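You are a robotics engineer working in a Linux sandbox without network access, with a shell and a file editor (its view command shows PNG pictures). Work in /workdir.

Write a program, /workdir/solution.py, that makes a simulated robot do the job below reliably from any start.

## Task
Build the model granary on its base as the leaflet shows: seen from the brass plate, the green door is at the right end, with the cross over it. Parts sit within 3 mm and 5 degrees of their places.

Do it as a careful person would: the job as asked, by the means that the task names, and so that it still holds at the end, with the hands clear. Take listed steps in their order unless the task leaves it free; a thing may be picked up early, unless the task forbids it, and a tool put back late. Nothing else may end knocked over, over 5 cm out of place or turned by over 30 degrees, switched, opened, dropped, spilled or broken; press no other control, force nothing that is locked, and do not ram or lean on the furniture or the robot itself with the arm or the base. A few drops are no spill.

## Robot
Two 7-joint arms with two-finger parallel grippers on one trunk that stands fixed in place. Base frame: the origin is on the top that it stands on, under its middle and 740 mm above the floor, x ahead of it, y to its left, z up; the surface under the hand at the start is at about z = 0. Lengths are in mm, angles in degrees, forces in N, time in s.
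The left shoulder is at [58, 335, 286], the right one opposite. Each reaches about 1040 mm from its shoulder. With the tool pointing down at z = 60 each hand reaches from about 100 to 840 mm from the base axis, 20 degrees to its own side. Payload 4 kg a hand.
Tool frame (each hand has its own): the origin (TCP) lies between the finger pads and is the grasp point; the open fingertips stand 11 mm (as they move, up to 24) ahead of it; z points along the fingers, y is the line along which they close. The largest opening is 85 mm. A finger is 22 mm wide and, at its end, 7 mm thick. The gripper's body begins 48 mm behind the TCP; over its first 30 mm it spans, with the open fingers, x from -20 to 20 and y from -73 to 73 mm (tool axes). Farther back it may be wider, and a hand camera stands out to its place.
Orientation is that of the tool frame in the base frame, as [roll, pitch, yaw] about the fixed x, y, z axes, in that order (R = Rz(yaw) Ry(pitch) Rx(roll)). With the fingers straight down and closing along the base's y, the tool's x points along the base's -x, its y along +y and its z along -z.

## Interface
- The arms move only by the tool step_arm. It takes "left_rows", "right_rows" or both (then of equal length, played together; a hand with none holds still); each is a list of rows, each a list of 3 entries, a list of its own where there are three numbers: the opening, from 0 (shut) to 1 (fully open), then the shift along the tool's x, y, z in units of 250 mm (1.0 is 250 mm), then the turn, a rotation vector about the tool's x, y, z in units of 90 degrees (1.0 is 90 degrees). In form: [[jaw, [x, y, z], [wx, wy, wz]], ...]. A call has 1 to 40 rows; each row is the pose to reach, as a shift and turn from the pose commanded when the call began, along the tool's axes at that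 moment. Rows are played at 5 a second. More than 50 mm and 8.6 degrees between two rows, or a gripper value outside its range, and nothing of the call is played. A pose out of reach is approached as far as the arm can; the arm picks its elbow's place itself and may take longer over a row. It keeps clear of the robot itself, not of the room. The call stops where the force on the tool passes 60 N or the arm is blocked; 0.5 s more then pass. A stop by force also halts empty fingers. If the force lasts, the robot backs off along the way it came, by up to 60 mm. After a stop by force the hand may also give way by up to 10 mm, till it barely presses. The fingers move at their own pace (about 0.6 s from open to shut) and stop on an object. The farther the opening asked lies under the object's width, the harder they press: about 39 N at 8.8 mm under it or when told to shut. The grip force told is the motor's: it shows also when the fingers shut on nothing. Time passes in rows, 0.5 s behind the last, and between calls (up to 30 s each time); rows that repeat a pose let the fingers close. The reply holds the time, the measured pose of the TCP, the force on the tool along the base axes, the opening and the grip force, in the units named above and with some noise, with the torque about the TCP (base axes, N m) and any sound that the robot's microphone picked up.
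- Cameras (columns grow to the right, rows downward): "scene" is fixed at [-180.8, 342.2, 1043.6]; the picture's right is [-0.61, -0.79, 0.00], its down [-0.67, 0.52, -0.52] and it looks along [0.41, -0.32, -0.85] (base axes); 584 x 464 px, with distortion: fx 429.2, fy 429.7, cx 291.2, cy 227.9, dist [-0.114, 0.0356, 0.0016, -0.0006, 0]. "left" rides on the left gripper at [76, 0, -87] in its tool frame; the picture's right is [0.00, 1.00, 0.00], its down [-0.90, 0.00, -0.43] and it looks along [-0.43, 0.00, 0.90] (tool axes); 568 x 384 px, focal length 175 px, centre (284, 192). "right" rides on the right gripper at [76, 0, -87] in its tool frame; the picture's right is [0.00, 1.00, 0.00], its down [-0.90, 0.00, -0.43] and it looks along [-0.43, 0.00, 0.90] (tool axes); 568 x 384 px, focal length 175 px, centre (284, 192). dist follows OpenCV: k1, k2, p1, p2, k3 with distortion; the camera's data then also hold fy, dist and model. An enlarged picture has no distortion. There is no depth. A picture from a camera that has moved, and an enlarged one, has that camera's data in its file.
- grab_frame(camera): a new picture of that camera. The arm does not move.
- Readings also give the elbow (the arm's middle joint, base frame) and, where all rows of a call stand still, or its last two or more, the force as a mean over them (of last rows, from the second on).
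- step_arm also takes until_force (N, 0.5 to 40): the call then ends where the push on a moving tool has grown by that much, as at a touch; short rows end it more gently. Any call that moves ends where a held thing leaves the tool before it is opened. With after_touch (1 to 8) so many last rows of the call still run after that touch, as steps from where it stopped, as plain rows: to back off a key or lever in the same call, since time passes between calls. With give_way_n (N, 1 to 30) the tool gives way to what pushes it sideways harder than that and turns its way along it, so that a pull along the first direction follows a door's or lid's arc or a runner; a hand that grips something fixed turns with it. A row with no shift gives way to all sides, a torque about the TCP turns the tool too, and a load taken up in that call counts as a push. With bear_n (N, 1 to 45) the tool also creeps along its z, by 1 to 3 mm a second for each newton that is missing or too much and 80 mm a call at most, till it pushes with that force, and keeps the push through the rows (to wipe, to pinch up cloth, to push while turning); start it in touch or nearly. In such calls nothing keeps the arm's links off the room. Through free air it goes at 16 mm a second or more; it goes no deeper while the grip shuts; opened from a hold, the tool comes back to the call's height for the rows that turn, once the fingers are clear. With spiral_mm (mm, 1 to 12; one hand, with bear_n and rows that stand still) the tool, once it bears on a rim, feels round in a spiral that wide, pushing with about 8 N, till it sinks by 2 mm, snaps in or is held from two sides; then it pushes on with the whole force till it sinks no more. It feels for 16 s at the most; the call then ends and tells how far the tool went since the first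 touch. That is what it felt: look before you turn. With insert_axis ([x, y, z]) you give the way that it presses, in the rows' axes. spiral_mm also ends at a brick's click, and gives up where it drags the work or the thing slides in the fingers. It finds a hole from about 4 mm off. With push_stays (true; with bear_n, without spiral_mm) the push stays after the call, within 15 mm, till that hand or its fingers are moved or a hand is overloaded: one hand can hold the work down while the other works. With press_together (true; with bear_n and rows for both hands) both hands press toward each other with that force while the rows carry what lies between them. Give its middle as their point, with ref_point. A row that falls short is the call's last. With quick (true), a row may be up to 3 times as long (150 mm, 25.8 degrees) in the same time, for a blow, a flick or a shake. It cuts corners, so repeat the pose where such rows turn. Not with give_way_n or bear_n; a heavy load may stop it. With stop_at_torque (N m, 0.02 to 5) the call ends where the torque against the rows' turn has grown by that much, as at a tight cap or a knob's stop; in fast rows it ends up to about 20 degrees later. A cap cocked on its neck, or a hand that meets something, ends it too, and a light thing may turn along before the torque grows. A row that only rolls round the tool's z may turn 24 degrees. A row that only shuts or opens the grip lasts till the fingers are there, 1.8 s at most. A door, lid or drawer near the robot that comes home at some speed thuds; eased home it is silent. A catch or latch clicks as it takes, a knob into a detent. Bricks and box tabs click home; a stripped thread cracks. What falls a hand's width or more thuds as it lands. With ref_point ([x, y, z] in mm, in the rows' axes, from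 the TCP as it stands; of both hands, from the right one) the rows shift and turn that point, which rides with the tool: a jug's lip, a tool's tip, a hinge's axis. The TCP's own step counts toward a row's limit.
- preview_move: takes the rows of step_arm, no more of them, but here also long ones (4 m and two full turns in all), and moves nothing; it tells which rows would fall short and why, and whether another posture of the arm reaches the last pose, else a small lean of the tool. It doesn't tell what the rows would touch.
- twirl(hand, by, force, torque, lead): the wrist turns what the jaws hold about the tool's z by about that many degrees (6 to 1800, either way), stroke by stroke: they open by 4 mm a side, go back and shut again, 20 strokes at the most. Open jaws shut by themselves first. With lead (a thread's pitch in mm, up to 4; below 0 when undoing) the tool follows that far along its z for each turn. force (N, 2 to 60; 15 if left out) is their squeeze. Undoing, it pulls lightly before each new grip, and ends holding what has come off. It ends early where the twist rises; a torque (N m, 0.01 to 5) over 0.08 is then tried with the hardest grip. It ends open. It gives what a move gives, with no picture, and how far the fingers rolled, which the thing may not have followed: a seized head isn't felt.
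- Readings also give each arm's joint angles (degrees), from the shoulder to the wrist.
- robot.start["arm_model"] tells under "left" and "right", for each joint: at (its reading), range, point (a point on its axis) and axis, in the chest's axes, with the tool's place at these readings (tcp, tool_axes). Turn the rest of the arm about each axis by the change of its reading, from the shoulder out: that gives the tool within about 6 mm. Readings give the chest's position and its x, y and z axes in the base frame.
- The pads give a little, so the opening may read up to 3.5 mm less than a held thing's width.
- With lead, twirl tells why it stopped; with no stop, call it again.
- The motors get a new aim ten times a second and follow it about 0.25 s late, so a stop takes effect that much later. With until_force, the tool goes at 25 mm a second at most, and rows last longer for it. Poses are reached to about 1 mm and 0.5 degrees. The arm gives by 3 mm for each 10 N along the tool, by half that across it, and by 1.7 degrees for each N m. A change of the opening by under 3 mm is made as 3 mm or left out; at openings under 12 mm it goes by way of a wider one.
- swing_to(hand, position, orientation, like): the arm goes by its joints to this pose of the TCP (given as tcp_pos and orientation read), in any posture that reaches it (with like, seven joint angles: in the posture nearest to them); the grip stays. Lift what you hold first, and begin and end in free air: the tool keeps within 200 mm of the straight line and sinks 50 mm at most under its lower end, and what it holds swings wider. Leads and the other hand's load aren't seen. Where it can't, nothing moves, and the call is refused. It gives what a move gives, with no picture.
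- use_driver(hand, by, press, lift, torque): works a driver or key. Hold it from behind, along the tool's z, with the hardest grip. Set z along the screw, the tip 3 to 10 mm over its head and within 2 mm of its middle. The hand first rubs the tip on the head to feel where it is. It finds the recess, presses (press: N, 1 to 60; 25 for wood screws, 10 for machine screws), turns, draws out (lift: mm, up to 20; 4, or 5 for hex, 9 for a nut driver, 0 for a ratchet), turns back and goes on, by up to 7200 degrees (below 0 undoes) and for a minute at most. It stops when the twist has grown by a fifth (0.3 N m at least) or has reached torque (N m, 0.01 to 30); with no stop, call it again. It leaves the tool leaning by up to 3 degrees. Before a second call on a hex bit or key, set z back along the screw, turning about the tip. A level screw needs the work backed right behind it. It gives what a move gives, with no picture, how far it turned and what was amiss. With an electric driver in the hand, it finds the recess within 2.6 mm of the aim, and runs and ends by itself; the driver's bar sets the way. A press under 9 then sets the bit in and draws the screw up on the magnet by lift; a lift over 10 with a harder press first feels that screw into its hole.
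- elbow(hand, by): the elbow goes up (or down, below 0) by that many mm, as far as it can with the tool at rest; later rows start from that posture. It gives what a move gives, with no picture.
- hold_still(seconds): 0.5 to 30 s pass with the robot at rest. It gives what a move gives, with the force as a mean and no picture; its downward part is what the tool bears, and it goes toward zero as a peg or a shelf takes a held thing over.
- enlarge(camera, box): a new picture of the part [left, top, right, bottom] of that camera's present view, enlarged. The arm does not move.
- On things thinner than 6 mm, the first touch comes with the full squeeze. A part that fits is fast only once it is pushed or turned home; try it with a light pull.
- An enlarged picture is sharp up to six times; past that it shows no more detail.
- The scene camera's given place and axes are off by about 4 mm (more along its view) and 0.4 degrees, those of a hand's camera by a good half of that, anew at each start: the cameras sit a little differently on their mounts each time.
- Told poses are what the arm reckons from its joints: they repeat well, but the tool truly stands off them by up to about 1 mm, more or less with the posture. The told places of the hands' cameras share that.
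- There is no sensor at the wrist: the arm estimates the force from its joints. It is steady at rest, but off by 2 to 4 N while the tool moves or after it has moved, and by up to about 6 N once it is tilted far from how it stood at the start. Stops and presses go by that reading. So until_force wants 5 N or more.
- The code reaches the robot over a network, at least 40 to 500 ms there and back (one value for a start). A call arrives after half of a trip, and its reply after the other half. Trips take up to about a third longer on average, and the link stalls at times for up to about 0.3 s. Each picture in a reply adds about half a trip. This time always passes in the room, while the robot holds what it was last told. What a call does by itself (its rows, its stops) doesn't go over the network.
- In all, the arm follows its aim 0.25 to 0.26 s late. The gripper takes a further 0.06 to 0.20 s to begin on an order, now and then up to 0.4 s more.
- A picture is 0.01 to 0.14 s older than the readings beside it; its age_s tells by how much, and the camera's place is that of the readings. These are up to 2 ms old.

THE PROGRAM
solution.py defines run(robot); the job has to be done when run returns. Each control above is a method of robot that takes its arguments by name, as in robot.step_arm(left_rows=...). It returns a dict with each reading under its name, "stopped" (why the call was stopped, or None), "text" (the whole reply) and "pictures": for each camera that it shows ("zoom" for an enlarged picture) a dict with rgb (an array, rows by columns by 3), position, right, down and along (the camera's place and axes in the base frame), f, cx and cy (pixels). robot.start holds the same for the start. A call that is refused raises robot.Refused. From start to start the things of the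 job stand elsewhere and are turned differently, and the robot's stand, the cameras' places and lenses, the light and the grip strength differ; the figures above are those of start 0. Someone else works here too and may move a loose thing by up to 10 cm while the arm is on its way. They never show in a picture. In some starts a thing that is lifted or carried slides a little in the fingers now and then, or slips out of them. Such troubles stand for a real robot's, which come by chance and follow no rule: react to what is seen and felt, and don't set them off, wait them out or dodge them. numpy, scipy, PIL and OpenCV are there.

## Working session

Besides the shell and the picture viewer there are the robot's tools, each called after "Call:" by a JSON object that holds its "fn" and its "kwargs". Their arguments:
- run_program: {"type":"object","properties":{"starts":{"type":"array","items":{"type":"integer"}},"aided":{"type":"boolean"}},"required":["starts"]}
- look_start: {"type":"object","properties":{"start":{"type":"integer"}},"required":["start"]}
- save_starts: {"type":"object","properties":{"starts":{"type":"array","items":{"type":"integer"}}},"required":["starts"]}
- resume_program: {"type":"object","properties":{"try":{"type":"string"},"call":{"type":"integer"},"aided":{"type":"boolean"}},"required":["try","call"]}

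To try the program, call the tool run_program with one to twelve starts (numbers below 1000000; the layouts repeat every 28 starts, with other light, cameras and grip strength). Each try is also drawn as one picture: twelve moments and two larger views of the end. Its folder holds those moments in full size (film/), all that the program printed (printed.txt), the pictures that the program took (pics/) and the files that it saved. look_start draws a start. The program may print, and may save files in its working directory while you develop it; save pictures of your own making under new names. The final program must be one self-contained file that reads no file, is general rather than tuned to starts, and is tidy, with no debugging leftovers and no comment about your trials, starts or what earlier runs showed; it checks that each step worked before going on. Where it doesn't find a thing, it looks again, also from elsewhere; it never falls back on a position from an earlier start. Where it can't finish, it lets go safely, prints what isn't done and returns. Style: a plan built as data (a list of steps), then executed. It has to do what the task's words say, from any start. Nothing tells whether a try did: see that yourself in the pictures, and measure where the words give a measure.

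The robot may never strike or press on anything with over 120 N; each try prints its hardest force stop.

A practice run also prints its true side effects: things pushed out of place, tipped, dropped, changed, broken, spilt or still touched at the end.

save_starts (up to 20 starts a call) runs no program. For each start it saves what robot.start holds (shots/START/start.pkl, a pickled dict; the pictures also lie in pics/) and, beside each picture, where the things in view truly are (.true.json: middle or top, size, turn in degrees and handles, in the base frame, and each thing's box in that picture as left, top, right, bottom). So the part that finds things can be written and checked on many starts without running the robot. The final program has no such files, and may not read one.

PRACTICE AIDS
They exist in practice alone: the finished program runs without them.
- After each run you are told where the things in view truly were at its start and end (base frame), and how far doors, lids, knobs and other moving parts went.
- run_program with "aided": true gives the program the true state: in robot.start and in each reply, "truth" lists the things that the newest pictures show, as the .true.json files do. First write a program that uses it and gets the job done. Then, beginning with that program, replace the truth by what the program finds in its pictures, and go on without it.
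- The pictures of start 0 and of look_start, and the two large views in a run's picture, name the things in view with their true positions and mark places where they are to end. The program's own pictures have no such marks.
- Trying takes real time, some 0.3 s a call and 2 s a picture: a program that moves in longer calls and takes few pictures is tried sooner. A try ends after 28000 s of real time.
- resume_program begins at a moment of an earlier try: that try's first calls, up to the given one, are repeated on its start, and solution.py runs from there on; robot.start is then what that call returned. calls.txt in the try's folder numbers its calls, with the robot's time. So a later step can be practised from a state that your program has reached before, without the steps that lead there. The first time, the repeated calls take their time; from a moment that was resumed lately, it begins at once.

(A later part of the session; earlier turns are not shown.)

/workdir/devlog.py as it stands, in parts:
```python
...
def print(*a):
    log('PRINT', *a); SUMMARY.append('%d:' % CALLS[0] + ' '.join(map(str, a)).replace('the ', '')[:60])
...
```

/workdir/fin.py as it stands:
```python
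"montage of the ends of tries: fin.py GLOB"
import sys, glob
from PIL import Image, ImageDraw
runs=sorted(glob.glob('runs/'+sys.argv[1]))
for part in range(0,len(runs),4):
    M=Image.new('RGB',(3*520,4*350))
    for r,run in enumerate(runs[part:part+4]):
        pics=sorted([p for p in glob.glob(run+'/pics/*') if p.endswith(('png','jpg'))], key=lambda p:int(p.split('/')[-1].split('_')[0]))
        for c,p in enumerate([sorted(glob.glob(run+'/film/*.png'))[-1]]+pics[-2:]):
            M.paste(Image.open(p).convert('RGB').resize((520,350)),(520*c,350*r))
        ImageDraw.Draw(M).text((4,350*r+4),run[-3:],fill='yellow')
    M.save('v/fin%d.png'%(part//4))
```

Call:
{"fn": "run_program", "kwargs": {"starts": [137,138,139,140,141,142,143,144,145,146,147,148]}}

```text
start 137: the program ran to its end; ended at 903 s after 796 calls; force stops 0; side effects: none; picture: runs/061_start137/film.png
truly, at the start (base frame, mm): granary base middle [362.0, 219.0, 11.0], turned 165.0 degrees; granary pillar middle [396.0, 601.0, 39.0], turned 3.0 degrees; pillar capstone middle [277.0, 572.0, 6.0], turned 86.0 degrees; granary pillar middle [200.0, 397.0, 39.0], turned 68.0 degrees; pillar capstone middle [511.0, 750.0, 6.0], turned 86.0 degrees; granary pillar middle [507.0, 597.0, 39.0], turned -164.0 degrees; pillar capstone middle [249.0, 742.0, 6.0], turned 147.0 degrees; granary pillar middle [410.0, 317.0, 39.0], turned 158.0 degrees; pillar capstone middle [486.0, 493.0, 6.0], turned 18.0 degrees; granary pillar middle [322.0, 352.0, 39.0], turned 79.0 degrees; pillar capstone middle [599.0, 601.0, 6.0], turned 58.0 degrees; granary pillar middle [343.0, 587.0, 39.0], turned -129.0 degrees; pillar capstone middle [745.0, 531.0, 6.0], turned 80.0 degrees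; granary floor middle [173.0, -110.0, 19.0], turned -128.0 degrees; door gable middle [370.0, -62.0, 59.0], turned 71.0 degrees; plain gable middle [352.0, -115.0, 59.0], turned -109.0 degrees
truly, at the end (base frame, mm): granary base middle [362.0, 219.0, 11.0], turned 165.0 degrees; granary pillar middle [294.0, 267.0, 50.0], turned -15.0 degrees; pillar capstone middle [430.0, 170.0, 73.0], turned -5.0 degrees; granary pillar middle [369.0, 247.0, 50.0], turned -16.0 degrees; pillar capstone middle [278.0, 212.0, 73.0], turned 176.0 degrees; granary pillar middle [278.0, 212.0, 50.0], turned 165.0 degrees; pillar capstone middle [293.0, 268.0, 73.0], turned 41.0 degrees; granary pillar middle [444.0, 226.0, 50.0], turned -15.0 degrees; pillar capstone middle [445.0, 227.0, 73.0], turned -42.0 degrees; granary pillar middle [429.0, 170.0, 50.0], turned -105.0 degrees; pillar capstone middle [369.0, 246.0, 73.0], turned 161.0 degrees; granary pillar middle [353.0, 190.0, 50.0], turned 165.0 degrees; pillar capstone middle [353.0, 190.0, 73.0], turned 169.0 degrees; granary floor middle [361.0, 218.0, 97.0], turned -16.0 degrees; door gable middle [261.0, 247.0, 133.0], turned 164.0 degrees; plain gable middle [461.0, 191.0, 133.0], turned -16.0 degrees
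The granary is built.

start 138: the program ran to its end; ended at 1175 s after 909 calls; force stops 0; side effects: none; picture: runs/061_start138/film.png
truly, at the start (base frame, mm): granary base middle [331.0, -215.0, 11.0], turned -81.0 degrees; pillar capstone middle [144.0, 31.0, 6.0], turned 4.0 degrees; granary pillar middle [369.0, 89.0, 39.0], turned -159.0 degrees; pillar capstone middle [350.0, 148.0, 6.0], turned 109.0 degrees; granary pillar middle [497.0, -190.0, 39.0], turned -169.0 degrees; pillar capstone middle [516.0, 260.0, 6.0], turned -39.0 degrees; granary pillar middle [569.0, -247.0, 39.0], turned -77.0 degrees; pillar capstone middle [423.0, 355.0, 6.0], turned -81.0 degrees; granary pillar middle [194.0, 328.0, 39.0], turned 86.0 degrees; pillar capstone middle [152.0, 141.0, 6.0], turned 28.0 degrees; granary pillar middle [93.0, 66.0, 39.0], turned -77.0 degrees; pillar capstone middle [297.0, 228.0, 6.0], turned -71.0 degrees; granary floor middle [133.0, -527.0, 19.0], turned 129.0 degrees; door gable middle [436.0, -448.0, 59.0], turned 92.0 degrees; plain gable middle [438.0, -504.0, 59.0], turned -88.0 degrees; roof cross middle [347.0, -376.0, 7.0], turned -32.0 degrees
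truly, at the end (base frame, mm): granary base middle [331.0, -215.0, 11.0], turned -81.0 degrees; granary pillar middle [290.0, -143.0, 50.0], turned -80.0 degrees; granary pillar middle [360.0, -210.0, 50.0], turned -171.0 degrees; pillar capstone middle [348.0, -134.0, 73.0], turned 43.0 degrees; granary pillar middle [348.0, -134.0, 50.0], turned -81.0 degrees; pillar capstone middle [315.0, -297.0, 73.0], turned 42.0 degrees; granary pillar middle [303.0, -219.0, 50.0], turned -81.0 degrees; pillar capstone middle [371.0, -288.0, 73.0], turned 151.0 degrees; granary pillar middle [371.0, -288.0, 50.0], turned -171.0 degrees; granary pillar middle [315.0, -297.0, 50.0], turned -171.0 degrees; pillar capstone middle [360.0, -210.0, 73.0], turned 163.0 degrees; granary floor middle [332.0, -215.0, 97.0], turned -81.0 degrees; door gable middle [348.0, -317.0, 133.0], turned -81.0 degrees; plain gable middle [315.0, -112.0, 133.0], turned 99.0 degrees; roof cross middle [348.0, -317.0, 227.0], turned 99.0 degrees; roof pinnacle middle [315.0, -111.0, 224.0], turned -81.0 degrees
The granary is built.

start 139: the program ran to its end; ended at 1156 s after 943 calls; force stops 0; side effects: none; picture: runs/061_start139/film.png
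truly, at the start (base frame, mm): granary base middle [595.0, -81.0, 11.0], turned -8.0 degrees; granary pillar middle [411.0, 26.0, 39.0], turned 117.0 degrees; pillar capstone middle [143.0, -242.0, 6.0], turned -35.0 degrees; granary pillar middle [273.0, 42.0, 39.0], turned -30.0 degrees; pillar capstone middle [167.0, 175.0, 6.0], turned -112.0 degrees; granary pillar middle [343.0, 43.0, 39.0], turned 47.0 degrees; pillar capstone middle [326.0, -203.0, 6.0], turned -80.0 degrees; granary pillar middle [607.0, 38.0, 39.0], turned 96.0 degrees; pillar capstone middle [218.0, -1.0, 6.0], turned -96.0 degrees; granary pillar middle [517.0, -256.0, 39.0], turned -106.0 degrees; pillar capstone middle [613.0, 107.0, 6.0], turned 26.0 degrees; granary pillar middle [399.0, -21.0, 39.0], turned 133.0 degrees; pillar capstone middle [98.0, 98.0, 6.0], turned 105.0 degrees; granary floor middle [906.0, -321.0, 19.0], turned 69.0 degrees; door gable middle [846.0, 0.0, 59.0], turned 179.0 degrees; plain gable middle [902.0, -2.0, 59.0], turned -1.0 degrees
truly, at the end (base frame, mm): granary base middle [595.0, -81.0, 11.0], turned -8.0 degrees; granary pillar middle [599.0, -52.0, 50.0], turned 82.0 degrees; pillar capstone middle [667.0, -119.0, 73.0], turned -146.0 degrees; granary pillar middle [676.0, -62.0, 50.0], turned -98.0 degrees; pillar capstone middle [599.0, -52.0, 73.0], turned -76.0 degrees; granary pillar middle [668.0, -120.0, 50.0], turned 172.0 degrees; pillar capstone middle [514.0, -98.0, 73.0], turned -41.0 degrees; granary pillar middle [522.0, -40.0, 50.0], turned 82.0 degrees; pillar capstone middle [590.0, -109.0, 73.0], turned -15.0 degrees; granary pillar middle [591.0, -109.0, 50.0], turned -8.0 degrees; pillar capstone middle [521.0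, -41.0, 73.0], turned -29.0 degrees; granary pillar middle [514.0, -98.0, 50.0], turned 173.0 degrees; granary floor middle [595.0, -80.0, 97.0], turned 172.0 degrees; door gable middle [697.0, -94.0, 133.0], turned -8.0 degrees; plain gable middle [491.0, -65.0, 133.0], turned 172.0 degrees; roof cross middle [697.0, -95.0, 227.0], turned -8.0 degrees
The granary is built.

start 140: the program ran to its end; ended at 1229 s after 993 calls; force stops 0; side effects: none; picture: runs/061_start140/film.png
truly, at the start (base frame, mm): granary base middle [363.0, -229.0, 11.0], turned -79.0 degrees; granary pillar middle [488.0, 283.0, 39.0], turned 127.0 degrees; pillar capstone middle [379.0, -24.0, 6.0], turned -75.0 degrees; granary pillar middle [445.0, 216.0, 39.0], turned 11.0 degrees; pillar capstone middle [106.0, 88.0, 6.0], turned -123.0 degrees; granary pillar middle [159.0, -126.0, 39.0], turned 101.0 degrees; pillar capstone middle [261.0, 164.0, 6.0], turned -109.0 degrees; granary pillar middle [209.0, -108.0, 39.0], turned 5.0 degrees; pillar capstone middle [381.0, 266.0, 6.0], turned 114.0 degrees; granary pillar middle [370.0, 34.0, 39.0], turned 52.0 degrees; pillar capstone middle [346.0, 172.0, 6.0], turned 77.0 degrees; granary pillar middle [215.0, -262.0, 39.0], turned 179.0 degrees; pillar capstone middle [193.0, 309.0, 6.0], turned 24.0 degrees; granary floor middle [243.0, -530.0, 19.0], turned 25.0 degrees; door gable middle [478.0, -477.0, 59.0], turned 86.0 degrees; plain gable middle [474.0, -532.0, 59.0], turned -94.0 degrees
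truly, at the end (base frame, mm): granary base middle [363.0, -229.0, 11.0], turned -79.0 degrees; granary pillar middle [406.0, -300.0, 50.0], turned -170.0 degrees; pillar capstone middle [320.0, -158.0, 73.0], turned -131.0 degrees; granary pillar middle [349.0, -311.0, 50.0], turned 11.0 degrees; granary pillar middle [321.0, -157.0, 50.0], turned -79.0 degrees; pillar capstone middle [349.0, -310.0, 73.0], turned 88.0 degrees; granary pillar middle [378.0, -147.0, 50.0], turned 10.0 degrees; pillar capstone middle [378.0, -147.0, 73.0], turned -43.0 degrees; granary pillar middle [335.0, -234.0, 50.0], turned -169.0 degrees; granary floor middle [364.0, -229.0, 97.0], turned 101.0 degrees; door gable middle [384.0, -331.0, 133.0], turned -80.0 degrees; plain gable middle [345.0, -127.0, 133.0], turned 101.0 degrees; roof cross middle [383.0, -330.0, 227.0], turned -79.0 degrees; roof pinnacle middle [344.0, -127.0, 224.0], turned -80.0 degrees; slatted wall middle [327.0, -236.0, 124.0], turned -79.0 degrees; granary roof middle [364.0, -228.0, 178.0], turned -79.0 degrees
capstone 1: the capstone slipped out of the fingers
capstone 5: the capstone slipped out of the fingers
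capstone 6: the capstone slipped out of the fingers
The granary is built.

start 141: the program ran to its end; ended at 1381 s after 958 calls; force stops 0; side effects: none; picture: runs/061_start141/film.png
truly, at the start (base frame, mm): granary base middle [215.0, -184.0, 11.0], turned -90.0 degrees; granary pillar middle [246.0, 438.0, 39.0], turned -46.0 degrees; pillar capstone middle [363.0, -87.0, 6.0], turned -143.0 degrees; granary pillar middle [341.0, -164.0, 39.0], turned 14.0 degrees; pillar capstone middle [343.0, 68.0, 6.0], turned -17.0 degrees; granary pillar middle [450.0, 35.0, 39.0], turned 97.0 degrees; pillar capstone middle [83.0, 229.0, 6.0], turned -89.0 degrees; granary pillar middle [7.0, 182.0, 39.0], turned -142.0 degrees; pillar capstone middle [300.0, 199.0, 6.0], turned 113.0 degrees; granary pillar middle [433.0, -64.0, 39.0], turned -142.0 degrees; pillar capstone middle [357.0, 396.0, 6.0], turned 156.0 degrees; granary pillar middle [141.0, 411.0, 39.0], turned 80.0 degrees; pillar capstone middle [258.0, 266.0, 6.0], turned 22.0 degrees; granary floor middle [252.0, -508.0, 19.0], turned -75.0 degrees; door gable middle [467.0, -346.0, 59.0], turned 101.0 degrees; plain gable middle [478.0, -401.0, 59.0], turned -79.0 degrees
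truly, at the end (base frame, mm): granary base middle [215.0, -184.0, 11.0], turned -90.0 degrees; granary pillar middle [245.0, -262.0, 50.0], turned -90.0 degrees; pillar capstone middle [186.0, -106.0, 73.0], turned 39.0 degrees; granary pillar middle [186.0, -107.0, 50.0], turned 90.0 degrees; pillar capstone middle [245.0, -106.0, 73.0], turned -152.0 degrees; granary pillar middle [187.0, -184.0, 50.0], turned 90.0 degrees; pillar capstone middle [187.0, -183.0, 73.0], turned -164.0 degrees; granary pillar middle [245.0, -106.0, 50.0], turned -90.0 degrees; pillar capstone middle [245.0, -262.0, 73.0], turned 113.0 degrees; granary pillar middle [187.0, -262.0, 50.0], turned 90.0 degrees; pillar capstone middle [187.0, -262.0, 73.0], turned -8.0 degrees; granary floor middle [216.0, -184.0, 97.0], turned 90.0 degrees; door gable middle [216.0, -288.0, 133.0], turned -90.0 degrees; plain gable middle [217.0, -80.0, 133.0], turned 90.0 degrees; roof cross middle [216.0, -288.0, 227.0], turned -90.0 degrees; roof pinnacle middle [216.0, -80.0, 224.0], turned -90.0 degrees
capstone 3: the capstone is not where it was
The granary is built.

start 142: the program ran to its end; ended at 1189 s after 885 calls; force stops 0; side effects: none; picture: runs/061_start142/film.png
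truly, at the start (base frame, mm): granary base middle [334.0, 200.0, 11.0], turned -102.0 degrees; granary pillar middle [211.0, 158.0, 39.0], turned -51.0 degrees; pillar capstone middle [360.0, 637.0, 6.0], turned 67.0 degrees; granary pillar middle [216.0, 759.0, 39.0], turned 72.0 degrees; pillar capstone middle [385.0, 741.0, 6.0], turned -137.0 degrees; granary pillar middle [241.0, 282.0, 39.0], turned -55.0 degrees; pillar capstone middle [512.0, 630.0, 6.0], turned -16.0 degrees; granary pillar middle [473.0, 236.0, 39.0], turned -69.0 degrees; pillar capstone middle [430.0, 577.0, 6.0], turned -103.0 degrees; granary pillar middle [542.0, 269.0, 39.0], turned -166.0 degrees; pillar capstone middle [496.0, 766.0, 6.0], turned 91.0 degrees; granary pillar middle [528.0, 192.0, 39.0], turned -140.0 degrees; pillar capstone middle [215.0, 515.0, 6.0], turned 14.0 degrees; granary floor middle [153.0, -139.0, 19.0], turned -127.0 degrees; door gable middle [377.0, -87.0, 59.0], turned 71.0 degrees; plain gable middle [359.0, -140.0, 59.0], turned -109.0 degrees
truly, at the end (base frame, mm): granary base middle [335.0, 200.0, 11.0], turned -102.0 degrees; granary pillar middle [307.0, 206.0, 50.0], turned -12.0 degrees; pillar capstone middle [307.0, 207.0, 73.0], turned 23.0 degrees; granary pillar middle [347.0, 118.0, 50.0], turned -103.0 degrees; pillar capstone middle [290.0, 130.0, 73.0], turned -69.0 degrees; granary pillar middle [323.0, 283.0, 50.0], turned -11.0 degrees; pillar capstone middle [364.0, 195.0, 73.0], turned 78.0 degrees; granary pillar middle [381.0, 271.0, 50.0], turned -102.0 degrees; pillar capstone middle [381.0, 271.0, 73.0], turned -10.0 degrees; granary pillar middle [291.0, 131.0, 50.0], turned 168.0 degrees; pillar capstone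 middle [347.0, 117.0, 73.0], turned -177.0 degrees; granary pillar middle [364.0, 194.0, 50.0], turned -12.0 degrees; pillar capstone middle [323.0, 283.0, 73.0], turned -43.0 degrees; granary floor middle [337.0, 201.0, 97.0], turned -102.0 degrees; door gable middle [314.0, 99.0, 133.0], turned -102.0 degrees; plain gable middle [358.0, 303.0, 133.0], turned 78.0 degrees
floor: the floor is not where it was
The granary is built.

start 143: the program ran to its end; ended at 1263 s after 865 calls; force stops 0; side effects: none; picture: runs/061_start143/film.png
truly, at the start (base frame, mm): granary base middle [335.0, 65.0, 11.0], turned -17.0 degrees; granary pillar middle [239.0, 644.0, 39.0], turned -105.0 degrees; pillar capstone middle [212.0, 312.0, 6.0], turned 84.0 degrees; granary pillar middle [210.0, 241.0, 39.0], turned -150.0 degrees; pillar capstone middle [420.0, 696.0, 6.0], turned 161.0 degrees; granary pillar middle [386.0, 288.0, 39.0], turned 166.0 degrees; pillar capstone middle [292.0, 641.0, 6.0], turned -91.0 degrees; granary pillar middle [164.0, 167.0, 39.0], turned 91.0 degrees; pillar capstone middle [421.0, 382.0, 6.0], turned 162.0 degrees; granary pillar middle [332.0, 226.0, 39.0], turned 65.0 degrees; pillar capstone middle [452.0, 499.0, 6.0], turned 134.0 degrees; granary pillar middle [200.0, 573.0, 39.0], turned 119.0 degrees; pillar capstone middle [448.0, 585.0, 6.0], turned -158.0 degrees; granary floor middle [110.0, -136.0, 19.0], turned -111.0 degrees; door gable middle [352.0, -143.0, 59.0], turned 80.0 degrees; plain gable middle [342.0, -198.0, 59.0], turned -100.0 degrees
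truly, at the end (base frame, mm): granary base middle [335.0, 65.0, 11.0], turned -17.0 degrees; granary pillar middle [419.0, 69.0, 50.0], turned -18.0 degrees; pillar capstone middle [252.0, 62.0, 73.0], turned 38.0 degrees; granary pillar middle [327.0, 38.0, 50.0], turned -107.0 degrees; pillar capstone middle [420.0, 69.0, 73.0], turned 67.0 degrees; granary pillar middle [344.0, 93.0, 50.0], turned -17.0 degrees; pillar capstone middle [401.0, 14.0, 73.0], turned -18.0 degrees; granary pillar middle [252.0, 61.0, 50.0], turned 163.0 degrees; pillar capstone middle [270.0, 116.0, 73.0], turned -112.0 degrees; granary pillar middle [270.0, 116.0, 50.0], turned -107.0 degrees; pillar capstone middle [326.0, 38.0, 73.0], turned -169.0 degrees; granary pillar middle [402.0, 14.0, 50.0], turned 73.0 degrees; pillar capstone middle [345.0, 93.0, 73.0], turned 109.0 degrees; granary floor middle [335.0, 66.0, 97.0], turned -17.0 degrees; door gable middle [434.0, 35.0, 133.0], turned -17.0 degrees; plain gable middle [236.0, 97.0, 133.0], turned 163.0 degrees
The granary is built.

start 144: the program ran to its end; ended at 1041 s after 909 calls; force stops 0; side effects: none; picture: runs/061_start144/film.png
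truly, at the start (base frame, mm): granary base middle [354.0, -98.0, 11.0], turned -79.0 degrees; granary pillar middle [278.0, 55.0, 39.0], turned -77.0 degrees; pillar capstone middle [274.0, 484.0, 6.0], turned -136.0 degrees; granary pillar middle [121.0, 112.0, 39.0], turned 163.0 degrees; pillar capstone middle [198.0, -63.0, 6.0], turned -131.0 degrees; granary pillar middle [377.0, 154.0, 39.0], turned -105.0 degrees; pillar capstone middle [39.0, 161.0, 6.0], turned 153.0 degrees; granary pillar middle [507.0, 12.0, 39.0], turned -94.0 degrees; pillar capstone middle [516.0, 449.0, 6.0], turned 138.0 degrees; granary pillar middle [204.0, -175.0, 39.0], turned -110.0 degrees; pillar capstone middle [359.0, 392.0, 6.0], turned 31.0 degrees; granary pillar middle [494.0, -93.0, 39.0], turned -32.0 degrees; pillar capstone middle [269.0, 337.0, 6.0], turned -95.0 degrees; granary floor middle [268.0, -342.0, 19.0], turned 7.0 degrees; door gable middle [499.0, -312.0, 59.0], turned 108.0 degrees; plain gable middle [517.0, -365.0, 59.0], turned -72.0 degrees
truly, at the end (base frame, mm): granary base middle [354.0, -98.0, 11.0], turned -79.0 degrees; granary pillar middle [311.0, -28.0, 50.0], turned -79.0 degrees; pillar capstone middle [399.0, -168.0, 73.0], turned 86.0 degrees; granary pillar middle [398.0, -169.0, 50.0], turned 11.0 degrees; pillar capstone middle [310.0, -28.0, 73.0], turned -29.0 degrees; granary pillar middle [341.0, -180.0, 50.0], turned 101.0 degrees; granary pillar middle [368.0, -16.0, 50.0], turned -169.0 degrees; pillar capstone middle [341.0, -179.0, 73.0], turned 90.0 degrees; pillar capstone middle [383.0, -93.0, 73.0], turned -32.0 degrees; granary pillar middle [383.0, -93.0, 50.0], turned -78.0 degrees; pillar capstone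 middle [368.0, -16.0, 73.0], turned -113.0 degrees; granary floor middle [355.0, -98.0, 97.0], turned 101.0 degrees; door gable middle [376.0, -200.0, 133.0], turned -78.0 degrees; plain gable middle [335.0, 5.0, 133.0], turned 101.0 degrees; roof cross middle [377.0, -200.0, 227.0], turned 102.0 degrees; roof pinnacle middle [335.0, 4.0, 224.0], turned -78.0 degrees
The granary is built.

start 145: the program ran to its end; ended at 1110 s after 879 calls; force stops 0; side effects: none; picture: runs/061_start145/film.png
truly, at the start (base frame, mm): granary base middle [338.0, -263.0, 11.0], turned -162.0 degrees; granary pillar middle [357.0, 9.0, 39.0], turned 42.0 degrees; pillar capstone middle [113.0, -200.0, 6.0], turned -66.0 degrees; granary pillar middle [209.0, -172.0, 39.0], turned -177.0 degrees; pillar capstone middle [90.0, 226.0, 6.0], turned -33.0 degrees; granary pillar middle [310.0, -150.0, 39.0], turned -53.0 degrees; pillar capstone middle [329.0, 174.0, 6.0], turned 31.0 degrees; granary pillar middle [68.0, 57.0, 39.0], turned 46.0 degrees; pillar capstone middle [330.0, 305.0, 6.0], turned -125.0 degrees; granary pillar middle [261.0, 279.0, 39.0], turned -25.0 degrees; pillar capstone middle [135.0, 158.0, 6.0], turned -142.0 degrees; granary pillar middle [378.0, -118.0, 39.0], turned 8.0 degrees; pillar capstone middle [204.0, 192.0, 6.0], turned -97.0 degrees; granary floor middle [211.0, -589.0, 19.0], turned -122.0 degrees; door gable middle [476.0, -455.0, 59.0], turned 103.0 degrees; plain gable middle [489.0, -510.0, 59.0], turned -77.0 degrees
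truly, at the end (base frame, mm): granary base middle [338.0, -263.0, 11.0], turned -162.0 degrees; granary pillar middle [347.0, -291.0, 50.0], turned 18.0 degrees; granary pillar middle [330.0, -236.0, 50.0], turned -162.0 degrees; granary pillar middle [422.0, -268.0, 50.0], turned -72.0 degrees; pillar capstone middle [421.0, -267.0, 73.0], turned -42.0 degrees; granary pillar middle [255.0, -259.0, 50.0], turned 19.0 degrees; pillar capstone middle [273.0, -314.0, 73.0], turned 55.0 degrees; granary pillar middle [273.0, -314.0, 50.0], turned 17.0 degrees; granary pillar middle [404.0, -212.0, 50.0], turned -162.0 degrees; granary floor middle [339.0, -264.0, 97.0], turned 17.0 degrees; door gable middle [240.0, -295.0, 133.0], turned -163.0 degrees; plain gable middle [438.0, -233.0, 133.0], turned 18.0 degrees; roof cross middle [240.0, -295.0, 227.0], turned -163.0 degrees; roof pinnacle middle [439.0, -232.0, 224.0], turned 17.0 degrees; slatted wall middle [327.0, -228.0, 124.0], turned -162.0 degrees; slatted wall middle [350.0, -300.0, 124.0], turned -162.0 degrees
The granary is built.

start 146: the program ran to its end; ended at 1125 s after 865 calls; force stops 0; side effects: none; picture: runs/061_start146/film.png
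truly, at the start (base frame, mm): granary base middle [283.0, 110.0, 11.0], turned 111.0 degrees; granary pillar middle [478.0, 170.0, 39.0], turned -163.0 degrees; pillar capstone middle [203.0, 371.0, 6.0], turned 61.0 degrees; granary pillar middle [266.0, 402.0, 39.0], turned 86.0 degrees; pillar capstone middle [384.0, 693.0, 6.0], turned 139.0 degrees; granary pillar middle [526.0, 541.0, 39.0], turned 145.0 degrees; pillar capstone middle [446.0, 342.0, 6.0], turned 118.0 degrees; granary pillar middle [391.0, 502.0, 39.0], turned -155.0 degrees; pillar capstone middle [255.0, 474.0, 6.0], turned 61.0 degrees; granary pillar middle [243.0, 603.0, 39.0], turned 141.0 degrees; pillar capstone middle [473.0, 471.0, 6.0], turned -169.0 degrees; granary pillar middle [439.0, 42.0, 39.0], turned -5.0 degrees; pillar capstone middle [640.0, 542.0, 6.0], turned -144.0 degrees; granary floor middle [195.0, -193.0, 19.0], turned -108.0 degrees; door gable middle [368.0, -179.0, 59.0], turned 76.0 degrees; plain gable middle [355.0, -233.0, 59.0], turned -104.0 degrees
truly, at the end (base frame, mm): granary base middle [283.0, 110.0, 11.0], turned 111.0 degrees; granary pillar middle [283.0, 27.0, 50.0], turned -69.0 degrees; pillar capstone middle [282.0, 27.0, 73.0], turned 23.0 degrees; granary pillar middle [310.0, 120.0, 50.0], turned 21.0 degrees; pillar capstone middle [228.0, 172.0, 73.0], turned -140.0 degrees; granary pillar middle [228.0, 172.0, 50.0], turned 110.0 degrees; pillar capstone middle [337.0, 46.0, 73.0], turned 154.0 degrees; granary pillar middle [256.0, 99.0, 50.0], turned 111.0 degrees; pillar capstone middle [310.0, 120.0, 73.0], turned -7.0 degrees; granary pillar middle [282.0, 193.0, 50.0], turned 21.0 degrees; pillar capstone middle [256.0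, 99.0, 73.0], turned 124.0 degrees; granary pillar middle [337.0, 47.0, 50.0], turned 111.0 degrees; pillar capstone middle [282.0, 193.0, 73.0], turned -138.0 degrees; granary floor middle [283.0, 110.0, 97.0], turned 111.0 degrees; door gable middle [246.0, 207.0, 133.0], turned 111.0 degrees; plain gable middle [321.0, 13.0, 133.0], turned -69.0 degrees
The granary is built.

start 147: the program ran to its end; ended at 1001 s after 907 calls; force stops 0; side effects: none; picture: runs/061_start147/film.png
truly, at the start (base frame, mm): granary base middle [154.0, 173.0, 11.0], turned 169.0 degrees; granary pillar middle [286.0, 315.0, 39.0], turned 4.0 degrees; pillar capstone middle [228.0, 668.0, 6.0], turned 34.0 degrees; granary pillar middle [362.0, 536.0, 39.0], turned 170.0 degrees; pillar capstone middle [504.0, 673.0, 6.0], turned 78.0 degrees; granary pillar middle [346.0, 259.0, 39.0], turned -50.0 degrees; pillar capstone middle [368.0, 423.0, 6.0], turned 105.0 degrees; granary pillar middle [85.0, 511.0, 39.0], turned -160.0 degrees; pillar capstone middle [402.0, 783.0, 6.0], turned 43.0 degrees; granary pillar middle [383.0, 320.0, 39.0], turned -156.0 degrees; pillar capstone middle [145.0, 418.0, 6.0], turned 134.0 degrees; granary pillar middle [373.0, 481.0, 39.0], turned 127.0 degrees; pillar capstone middle [350.0, 690.0, 6.0], turned -78.0 degrees; granary floor middle [276.0, -56.0, 19.0], turned -88.0 degrees; door gable middle [410.0, -75.0, 59.0], turned 78.0 degrees; plain gable middle [399.0, -130.0, 59.0], turned -102.0 degrees
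truly, at the end (base frame, mm): granary base middle [154.0, 173.0, 11.0], turned 169.0 degrees; granary pillar middle [224.0, 128.0, 50.0], turned -101.0 degrees; pillar capstone middle [160.0, 201.0, 73.0], turned -83.0 degrees; granary pillar middle [71.0, 160.0, 50.0], turned 169.0 degrees; pillar capstone middle [82.0, 217.0, 73.0], turned -69.0 degrees; granary pillar middle [236.0, 186.0, 50.0], turned -11.0 degrees; pillar capstone middle [225.0, 128.0, 73.0], turned -147.0 degrees; granary pillar middle [148.0, 144.0, 50.0], turned -11.0 degrees; pillar capstone middle [71.0, 160.0, 73.0], turned -103.0 degrees; granary pillar middle [160.0, 200.0, 50.0], turned 168.0 degrees; granary pillar middle [83.0, 217.0, 50.0], turned 168.0 degrees; pillar capstone middle [148.0, 145.0, 73.0], turned 168.0 degrees; granary floor middle [154.0, 173.0, 97.0], turned 168.0 degrees; door gable middle [52.0, 194.0, 133.0], turned 168.0 degrees; plain gable middle [256.0, 151.0, 133.0], turned -12.0 degrees; roof cross middle [52.0, 194.0, 227.0], turned 168.0 degrees
The granary is built.

start 148: the program ran to its end; ended at 1124 s after 882 calls; force stops 0; side effects: none; picture: runs/061_start148/film.png
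truly, at the start (base frame, mm): granary base middle [316.0, 85.0, 11.0], turned 4.0 degrees; granary pillar middle [587.0, 562.0, 39.0], turned 152.0 degrees; pillar capstone middle [406.0, 231.0, 6.0], turned 81.0 degrees; granary pillar middle [387.0, 318.0, 39.0], turned 25.0 degrees; pillar capstone middle [173.0, 615.0, 6.0], turned 116.0 degrees; granary pillar middle [128.0, 164.0, 39.0], turned -37.0 degrees; pillar capstone middle [421.0, 621.0, 6.0], turned -17.0 degrees; granary pillar middle [662.0, 463.0, 39.0], turned 12.0 degrees; pillar capstone middle [273.0, 533.0, 6.0], turned -19.0 degrees; granary pillar middle [395.0, 429.0, 39.0], turned -22.0 degrees; pillar capstone middle [446.0, 376.0, 6.0], turned -22.0 degrees; granary pillar middle [189.0, 307.0, 39.0], turned -24.0 degrees; pillar capstone middle [503.0, 542.0, 6.0], turned 9.0 degrees; granary floor middle [173.0, -135.0, 19.0], turned -18.0 degrees; door gable middle [373.0, -168.0, 59.0], turned 76.0 degrees; plain gable middle [360.0, -223.0, 59.0], turned -104.0 degrees
truly, at the end (base frame, mm): granary base middle [316.0, 85.0, 11.0], turned 4.0 degrees; granary pillar middle [392.0, 119.0, 50.0], turned -87.0 degrees; pillar capstone middle [240.0, 51.0, 73.0], turned -34.0 degrees; granary pillar middle [318.0, 56.0, 50.0], turned 93.0 degrees; granary pillar middle [240.0, 52.0, 50.0], turned -86.0 degrees; pillar capstone middle [396.0, 61.0, 73.0], turned -28.0 degrees; granary pillar middle [396.0, 62.0, 50.0], turned 3.0 degrees; pillar capstone middle [318.0, 56.0, 73.0], turned 15.0 degrees; granary pillar middle [315.0, 115.0, 50.0], turned 3.0 degrees; pillar capstone middle [237.0, 109.0, 73.0], turned 86.0 degrees; granary pillar middle [237.0, 110.0, 50.0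], turned -87.0 degrees; pillar capstone middle [315.0, 115.0, 73.0], turned 149.0 degrees; granary floor middle [316.0, 86.0, 97.0], turned 4.0 degrees; door gable middle [420.0, 93.0, 133.0], turned 3.0 degrees; plain gable middle [213.0, 80.0, 133.0], turned -176.0 degrees; roof cross middle [419.0, 93.0, 227.0], turned -177.0 degrees
The granary is built.
```

```bash
cd /workdir && python3 fin.py '061*' && python3 - <<'E'
from PIL import Image
M=Image.new('RGB',(2*936,1260))
ims=[Image.open(f'v/fin{k}.png').resize((936,840)) for k in range(3)]
T=Image.new('RGB',(936,2520))
for k,i in enumerate(ims): T.paste(i,(0,840*k))
M.paste(T.crop((0,0,936,1260)),(0,0)); M.paste(T.crop((0,1260,936,2520)),(936,0)); M.save('v/finall.png')

import numpy as np
# end truth of the last twelve tries: base (x, y, yaw); p pillar, c capstone, f floor/roof, d door gable, g plain gable, x cross, n pinnacle, w wall
R={
137:((362,219,165),'p294,267 c430,170 p369,247 c278,212 p278,212 c293,268 p444,226 c445,227 p429,170 c369,246 p353,190 c353,190 f361,218 d261,247 g461,191'),
138:((331,-215,-81),'p290,-143 p360,-210 c348,-134 p348,-134 c315,-297 p303,-219 c371,-288 p371,-288 p315,-297 c360,-210 f332,-215 d348,-317 g315,-112 x348,-317 n315,-111'),
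139:((595,-81,-8),'p599,-52 c667,-119 p676,-62 c599,-52 p668,-120 c514,-98 p522,-40 c590,-109 p591,-109 c521,-41 p514,-98 f595,-80 d697,-94 g491,-65 x697,-95'),
140:((363,-229,-79),'p406,-300 c320,-158 p349,-311 p321,-157 c349,-310 p378,-147 c378,-147 p335,-234 f364,-229 d384,-331 g345,-127 x383,-330 n344,-127 w327,-236 f364,-228'),
141:((215,-184,-90),'p245,-262 c186,-106 p186,-107 c245,-106 p187,-184 c187,-183 p245,-106 c245,-262 p187,-262 c187,-262 f216,-184 d216,-288 g217,-80 x216,-288 n216,-80'),
142:((335,200,-102),'p307,206 c307,207 p347,118 c290,130 p323,283 c364,195 p381,271 c381,271 p291,131 c347,117 p364,194 c323,283 f337,201 d314,99 g358,303'),
143:((335,65,-17),'p419,69 c252,62 p327,38 c420,69 p344,93 c401,14 p252,61 c270,116 p270,116 c326,38 p402,14 c345,93 f335,66 d434,35 g236,97'),
144:((354,-98,-79),'p311,-28 c399,-168 p398,-169 c310,-28 p341,-180 p368,-16 c341,-179 c383,-93 p383,-93 c368,-16 f355,-98 d376,-200 g335,5 x377,-200 n335,4'),
145:((338,-263,-162),'p347,-291 p330,-236 p422,-268 c421,-267 p255,-259 c273,-314 p273,-314 p404,-212 f339,-264 d240,-295 g438,-233 x240,-295 n439,-232 w327,-228 w350,-300'),
146:((283,110,111),'p283,27 c282,27 p310,120 c228,172 p228,172 c337,46 p256,99 c310,120 p282,193 c256,99 p337,47 c282,193 f283,110 d246,207 g321,13'),
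147:((154,173,169),'p224,128 c160,201 p71,160 c82,217 p236,186 c225,128 p148,144 c71,160 p160,200 p83,217 c148,145 f154,173 d52,194 g256,151 x52,194'),
148:((316,85,4),'p392,119 c240,51 p318,56 p240,52 c396,61 p396,62 c318,56 p315,115 c237,109 p237,110 c315,115 f316,86 d420,93 g213,80 x419,93')}
S=[complex(x,y) for x in(-78,0,78) for y in(-29.1,29.1)]
P=dict(p=S,c=S,f=[0],d=[103.8],x=[103.8],g=[-103.8],n=[-103.8],w=[37.8j,-37.8j])
for k,((x,y,a),s) in R.items():
    r=np.exp(1j*np.radians(a)); o=complex(x,y)+0.6j*r
    e=[(min(abs((complex(*map(int,t[1:].split(',')))-o)/r-q) for q in P[t[0]]),t[0]) for t in s.split()]
    print(k,'worst %.1f mm (%s)'%max(e))
E
cmp solution.py runs/061_start148/solution.py && echo same; head -30 solution.py; grep -n "#" solution.py | grep -v -- "-----" | cut -c1-170
```

```text
137 worst 1.8 mm (d)
138 worst 1.7 mm (p)
139 worst 1.7 mm (c)
140 worst 1.4 mm (c)
141 worst 1.4 mm (g)
142 worst 1.8 mm (f)
143 worst 2.4 mm (c)
144 worst 2.6 mm (x)
145 worst 2.2 mm (n)
146 worst 1.5 mm (c)
147 worst 1.8 mm (x)
148 worst 1.7 mm (g)
same
"""Build the model granary on its base, as its leaflet shows.

The hand cameras survey the table, and every thing is found by matching its known shape.  Each part
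is then measured, picked up, measured again in the hand beside its seat, lowered by feel and checked.
Lengths are in mm and angles in degrees; a pose is a 4 x 4 matrix in the robot's base frame.
"""
import contextlib
import functools
import itertools
from collections import Counter, namedtuple

import cv2
import numpy as np
from scipy import ndimage
from scipy.spatial import ConvexHull, cKDTree
from scipy.spatial.distance import cdist
from scipy.spatial.transform import Rotation

UP = np.array([0.0, 0.0, 1.0])
DOWN = np.diag([-1.0, 1.0, -1.0, 1.0])


class Trouble(Exception):
    """A step did not work.  The weight tells how far this counts toward giving up."""

    weight = 1


class Gone(Trouble):
    """A search of the whole table did not find a thing."""
268:# Fingers that close along one of a thing's axes, their tips so deep past a point of it and so far to the side, tilted about that axis.
364:# The short edges at a wall's ends, repeated to count as much as the long ones.
1588:# A pose for a thing, and how far it must rise to be free there.
1591:# One arm's grasp of a thing at a site: the tool's pose, and the direction in which the hand comes and goes.
1594:# A carry in one grasp.  It ends at a site, or in the air with the other hand's hold.
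1923:# Find everything on the table.
1926:# Bring nearer whatever would be hard to get at when its turn comes.
1929:# Bring a part of some kind to its place in the base's frame.  It slides down into that over the last `rise`
1930:# millimetres, guided by the parts of the steps that are named under `on`, and is led in by way of any `vias`.
1933:# Shift the first of a group of built parts, and the others with it, unless it is `within` so much of its place.
1936:# A groove's inner lip is the higher one: a wall passes well outside it, and leans on it to pass the outer lip.
2300:# How far to search for a thing of which few edges show, so as not to take another thing's for them.
```

View /workdir/v/finall.png

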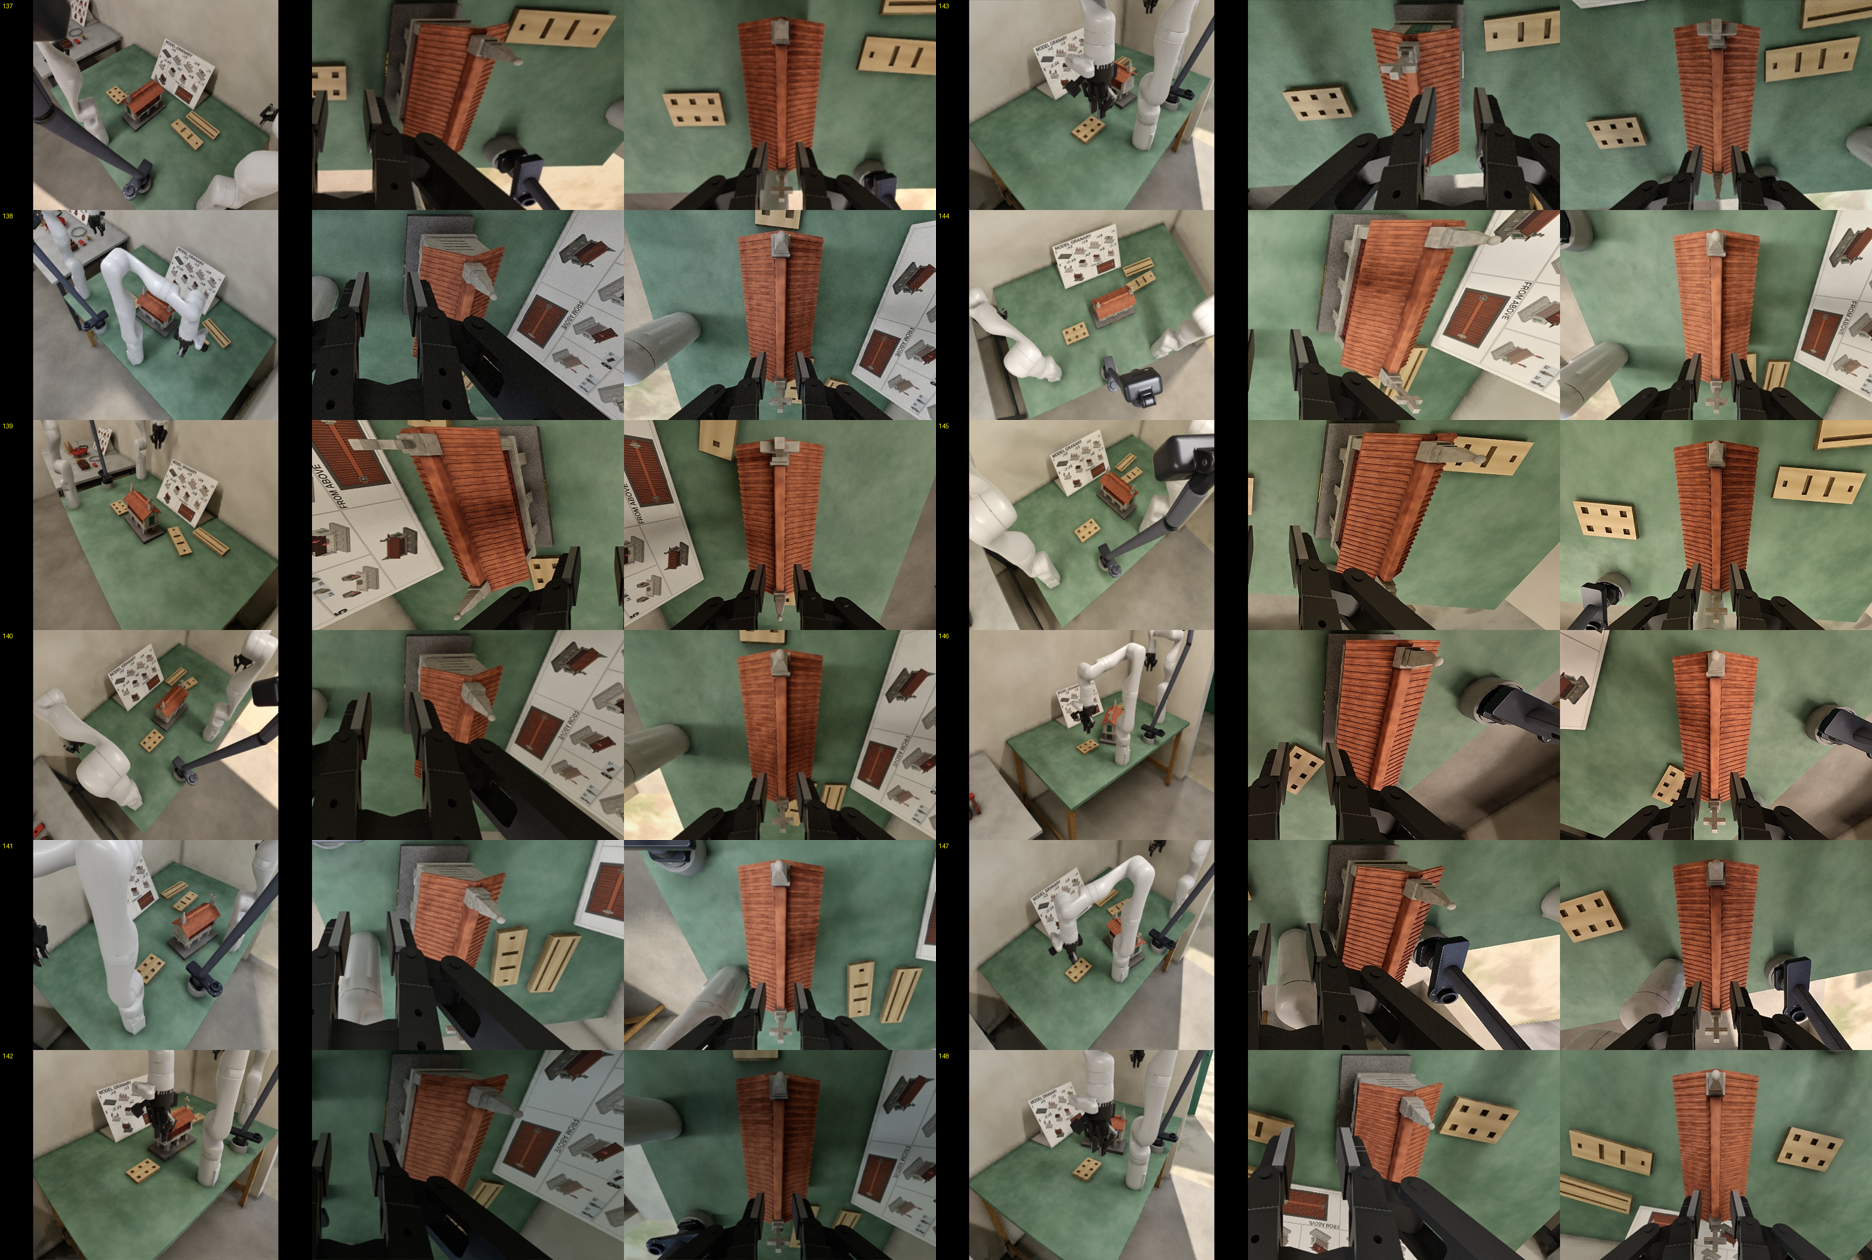

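```bash
cd /workdir && python3 - <<'E'
import numpy as np
R={
125:((327,-119,-75),'p376,-186 c355,-111 p355,-111 p320,-202 c334,-35 p335,-36 p299,-127 c319,-202 p279,-52 c377,-186 f328,-118 d355,-218 g301,-18 x355,-219 n301,-18'),
126:((310,-311,14),'p304,-282 c241,-356 p317,-338 p242,-356 c304,-282 p393,-320 c392,-320 p379,-264 c378,-264 p228,-300 c228,-301 f311,-311 d413,-287 g210,-335 x412,-287'),
127:((334,31,-95),'p370,107 c299,-43 p357,-48 c357,-48 p306,34 p364,29 c363,30 p299,-44 c307,34 f335,31 d327,-73 x327,-73 n342,134 f335,31'),
128:((355,-201,-82),'p327,-206 c339,-283 p373,-120 p339,-283 c397,-275 p396,-274 c372,-119 p315,-129 p385,-197 c385,-198 f356,-202 d372,-305 g341,-99 x372,-305 n342,-99'),
129:((361,-216,-84),'p390,-212 c398,-290 p341,-297 p333,-218 c324,-142 p381,-135 c382,-135 p399,-290 c333,-218 p324,-141 c389,-212 f361,-215 d373,-318 x373,-319 n349,-112'),
130:((390,-277,-169),'p308,-263 p472,-291 p461,-234 p319,-320 p384,-249 p395,-305 c395,-305 f391,-277 d288,-296 g493,-258 x288,-296 n492,-258 w383,-240 w397,-314 f390,-277'),
131:((350,-137,-176),'c429,-160 p430,-161 c269,-113 c426,-103 p274,-172 p425,-103 c275,-171 p351,-166 c351,-166 f349,-138 d245,-145 g453,-130 x246,-145 n454,-130 w351,-175'),
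132:((272,-241,-98),'p255,-160 c302,-246 p244,-237 c290,-324 p233,-314 c256,-160 p302,-245 c312,-168 p290,-323 c244,-238 p313,-168 c234,-314 f274,-243 d259,-346 g289,-140'),
133:((183,64,-79),'p212,70 c228,-7 p196,146 c211,71 p171,-18 c155,58 p155,58 c196,145 d205,-37 x204,-37 n164,167 f184,65'),
134:((469,-212,-24),'p457,-238 c385,-206 p528,-270 c456,-238 p409,-153 p386,-206 c527,-270 f470,-212 d565,-254 g374,-170 x564,-253 n374,-169 w454,-246 w485,-177 f469,-211'),
135:((346,-220,-82),'p319,-224 c308,-146 p329,-302 p308,-146 p376,-216 c329,-302 c319,-224 p386,-293 f347,-220 d361,-323 g333,-117 x361,-323 n333,-117 w309,-225 f347,-220'),
136:((579,47,-4),'p655,13 c655,13 p659,70 p578,18 p500,24 c500,23 p582,76 c577,18 p504,81 c504,81 f580,47 d684,38 g476,54 x684,38 n477,55')}
S=[complex(x,y) for x in(-78,0,78) for y in(-29.1,29.1)]
P=dict(p=S,c=S,f=[0],d=[103.8],x=[103.8],g=[-103.8],n=[-103.8],w=[37.8j,-37.8j])
for k,((x,y,a),s) in R.items():
    r=np.exp(1j*np.radians(a)); o=complex(x,y)+0.6j*r
    e=[(min(abs((complex(*map(int,t[1:].split(',')))-o)/r-q) for q in P[t[0]]),t[0]) for t in s.split()]
    print(k,'worst %.1f mm (%s)'%max(e))
E
grep -c slipped runs/057_*/printed.txt runs/061_*/printed.txt | grep -v ':0'; cat runs/057_*/printed.txt runs/061_*/printed.txt | sed 's/^[^:]*: //' | sort | uniq -c; cmp solution.py bak/final_057.py && echo final
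```

```text
125 worst 1.8 mm (c)
126 worst 3.0 mm (d)
127 worst 1.7 mm (c)
128 worst 2.3 mm (x)
129 worst 1.9 mm (n)
130 worst 1.4 mm (x)
131 worst 1.7 mm (w)
132 worst 2.6 mm (g)
133 worst 1.8 mm (d)
134 worst 1.7 mm (c)
135 worst 1.3 mm (p)
136 worst 2.7 mm (x)
runs/057_start125/printed.txt:2
runs/057_start127/printed.txt:2
runs/057_start128/printed.txt:2
runs/057_start129/printed.txt:1
runs/057_start135/printed.txt:1
runs/061_start140/printed.txt:3
     24 The granary is built.
      4 the capstone is not where it was
      8 the capstone slipped out of the fingers
      1 the floor is not where it was
      1 the floor slipped out of the fingers
      2 the pillar slipped out of the fingers
      1 the right arm finds no way to [ 392. -261.   98.]
      1 the roof is not where it was
      2 the wall does not go in
      1 the wall sits askew
final
```

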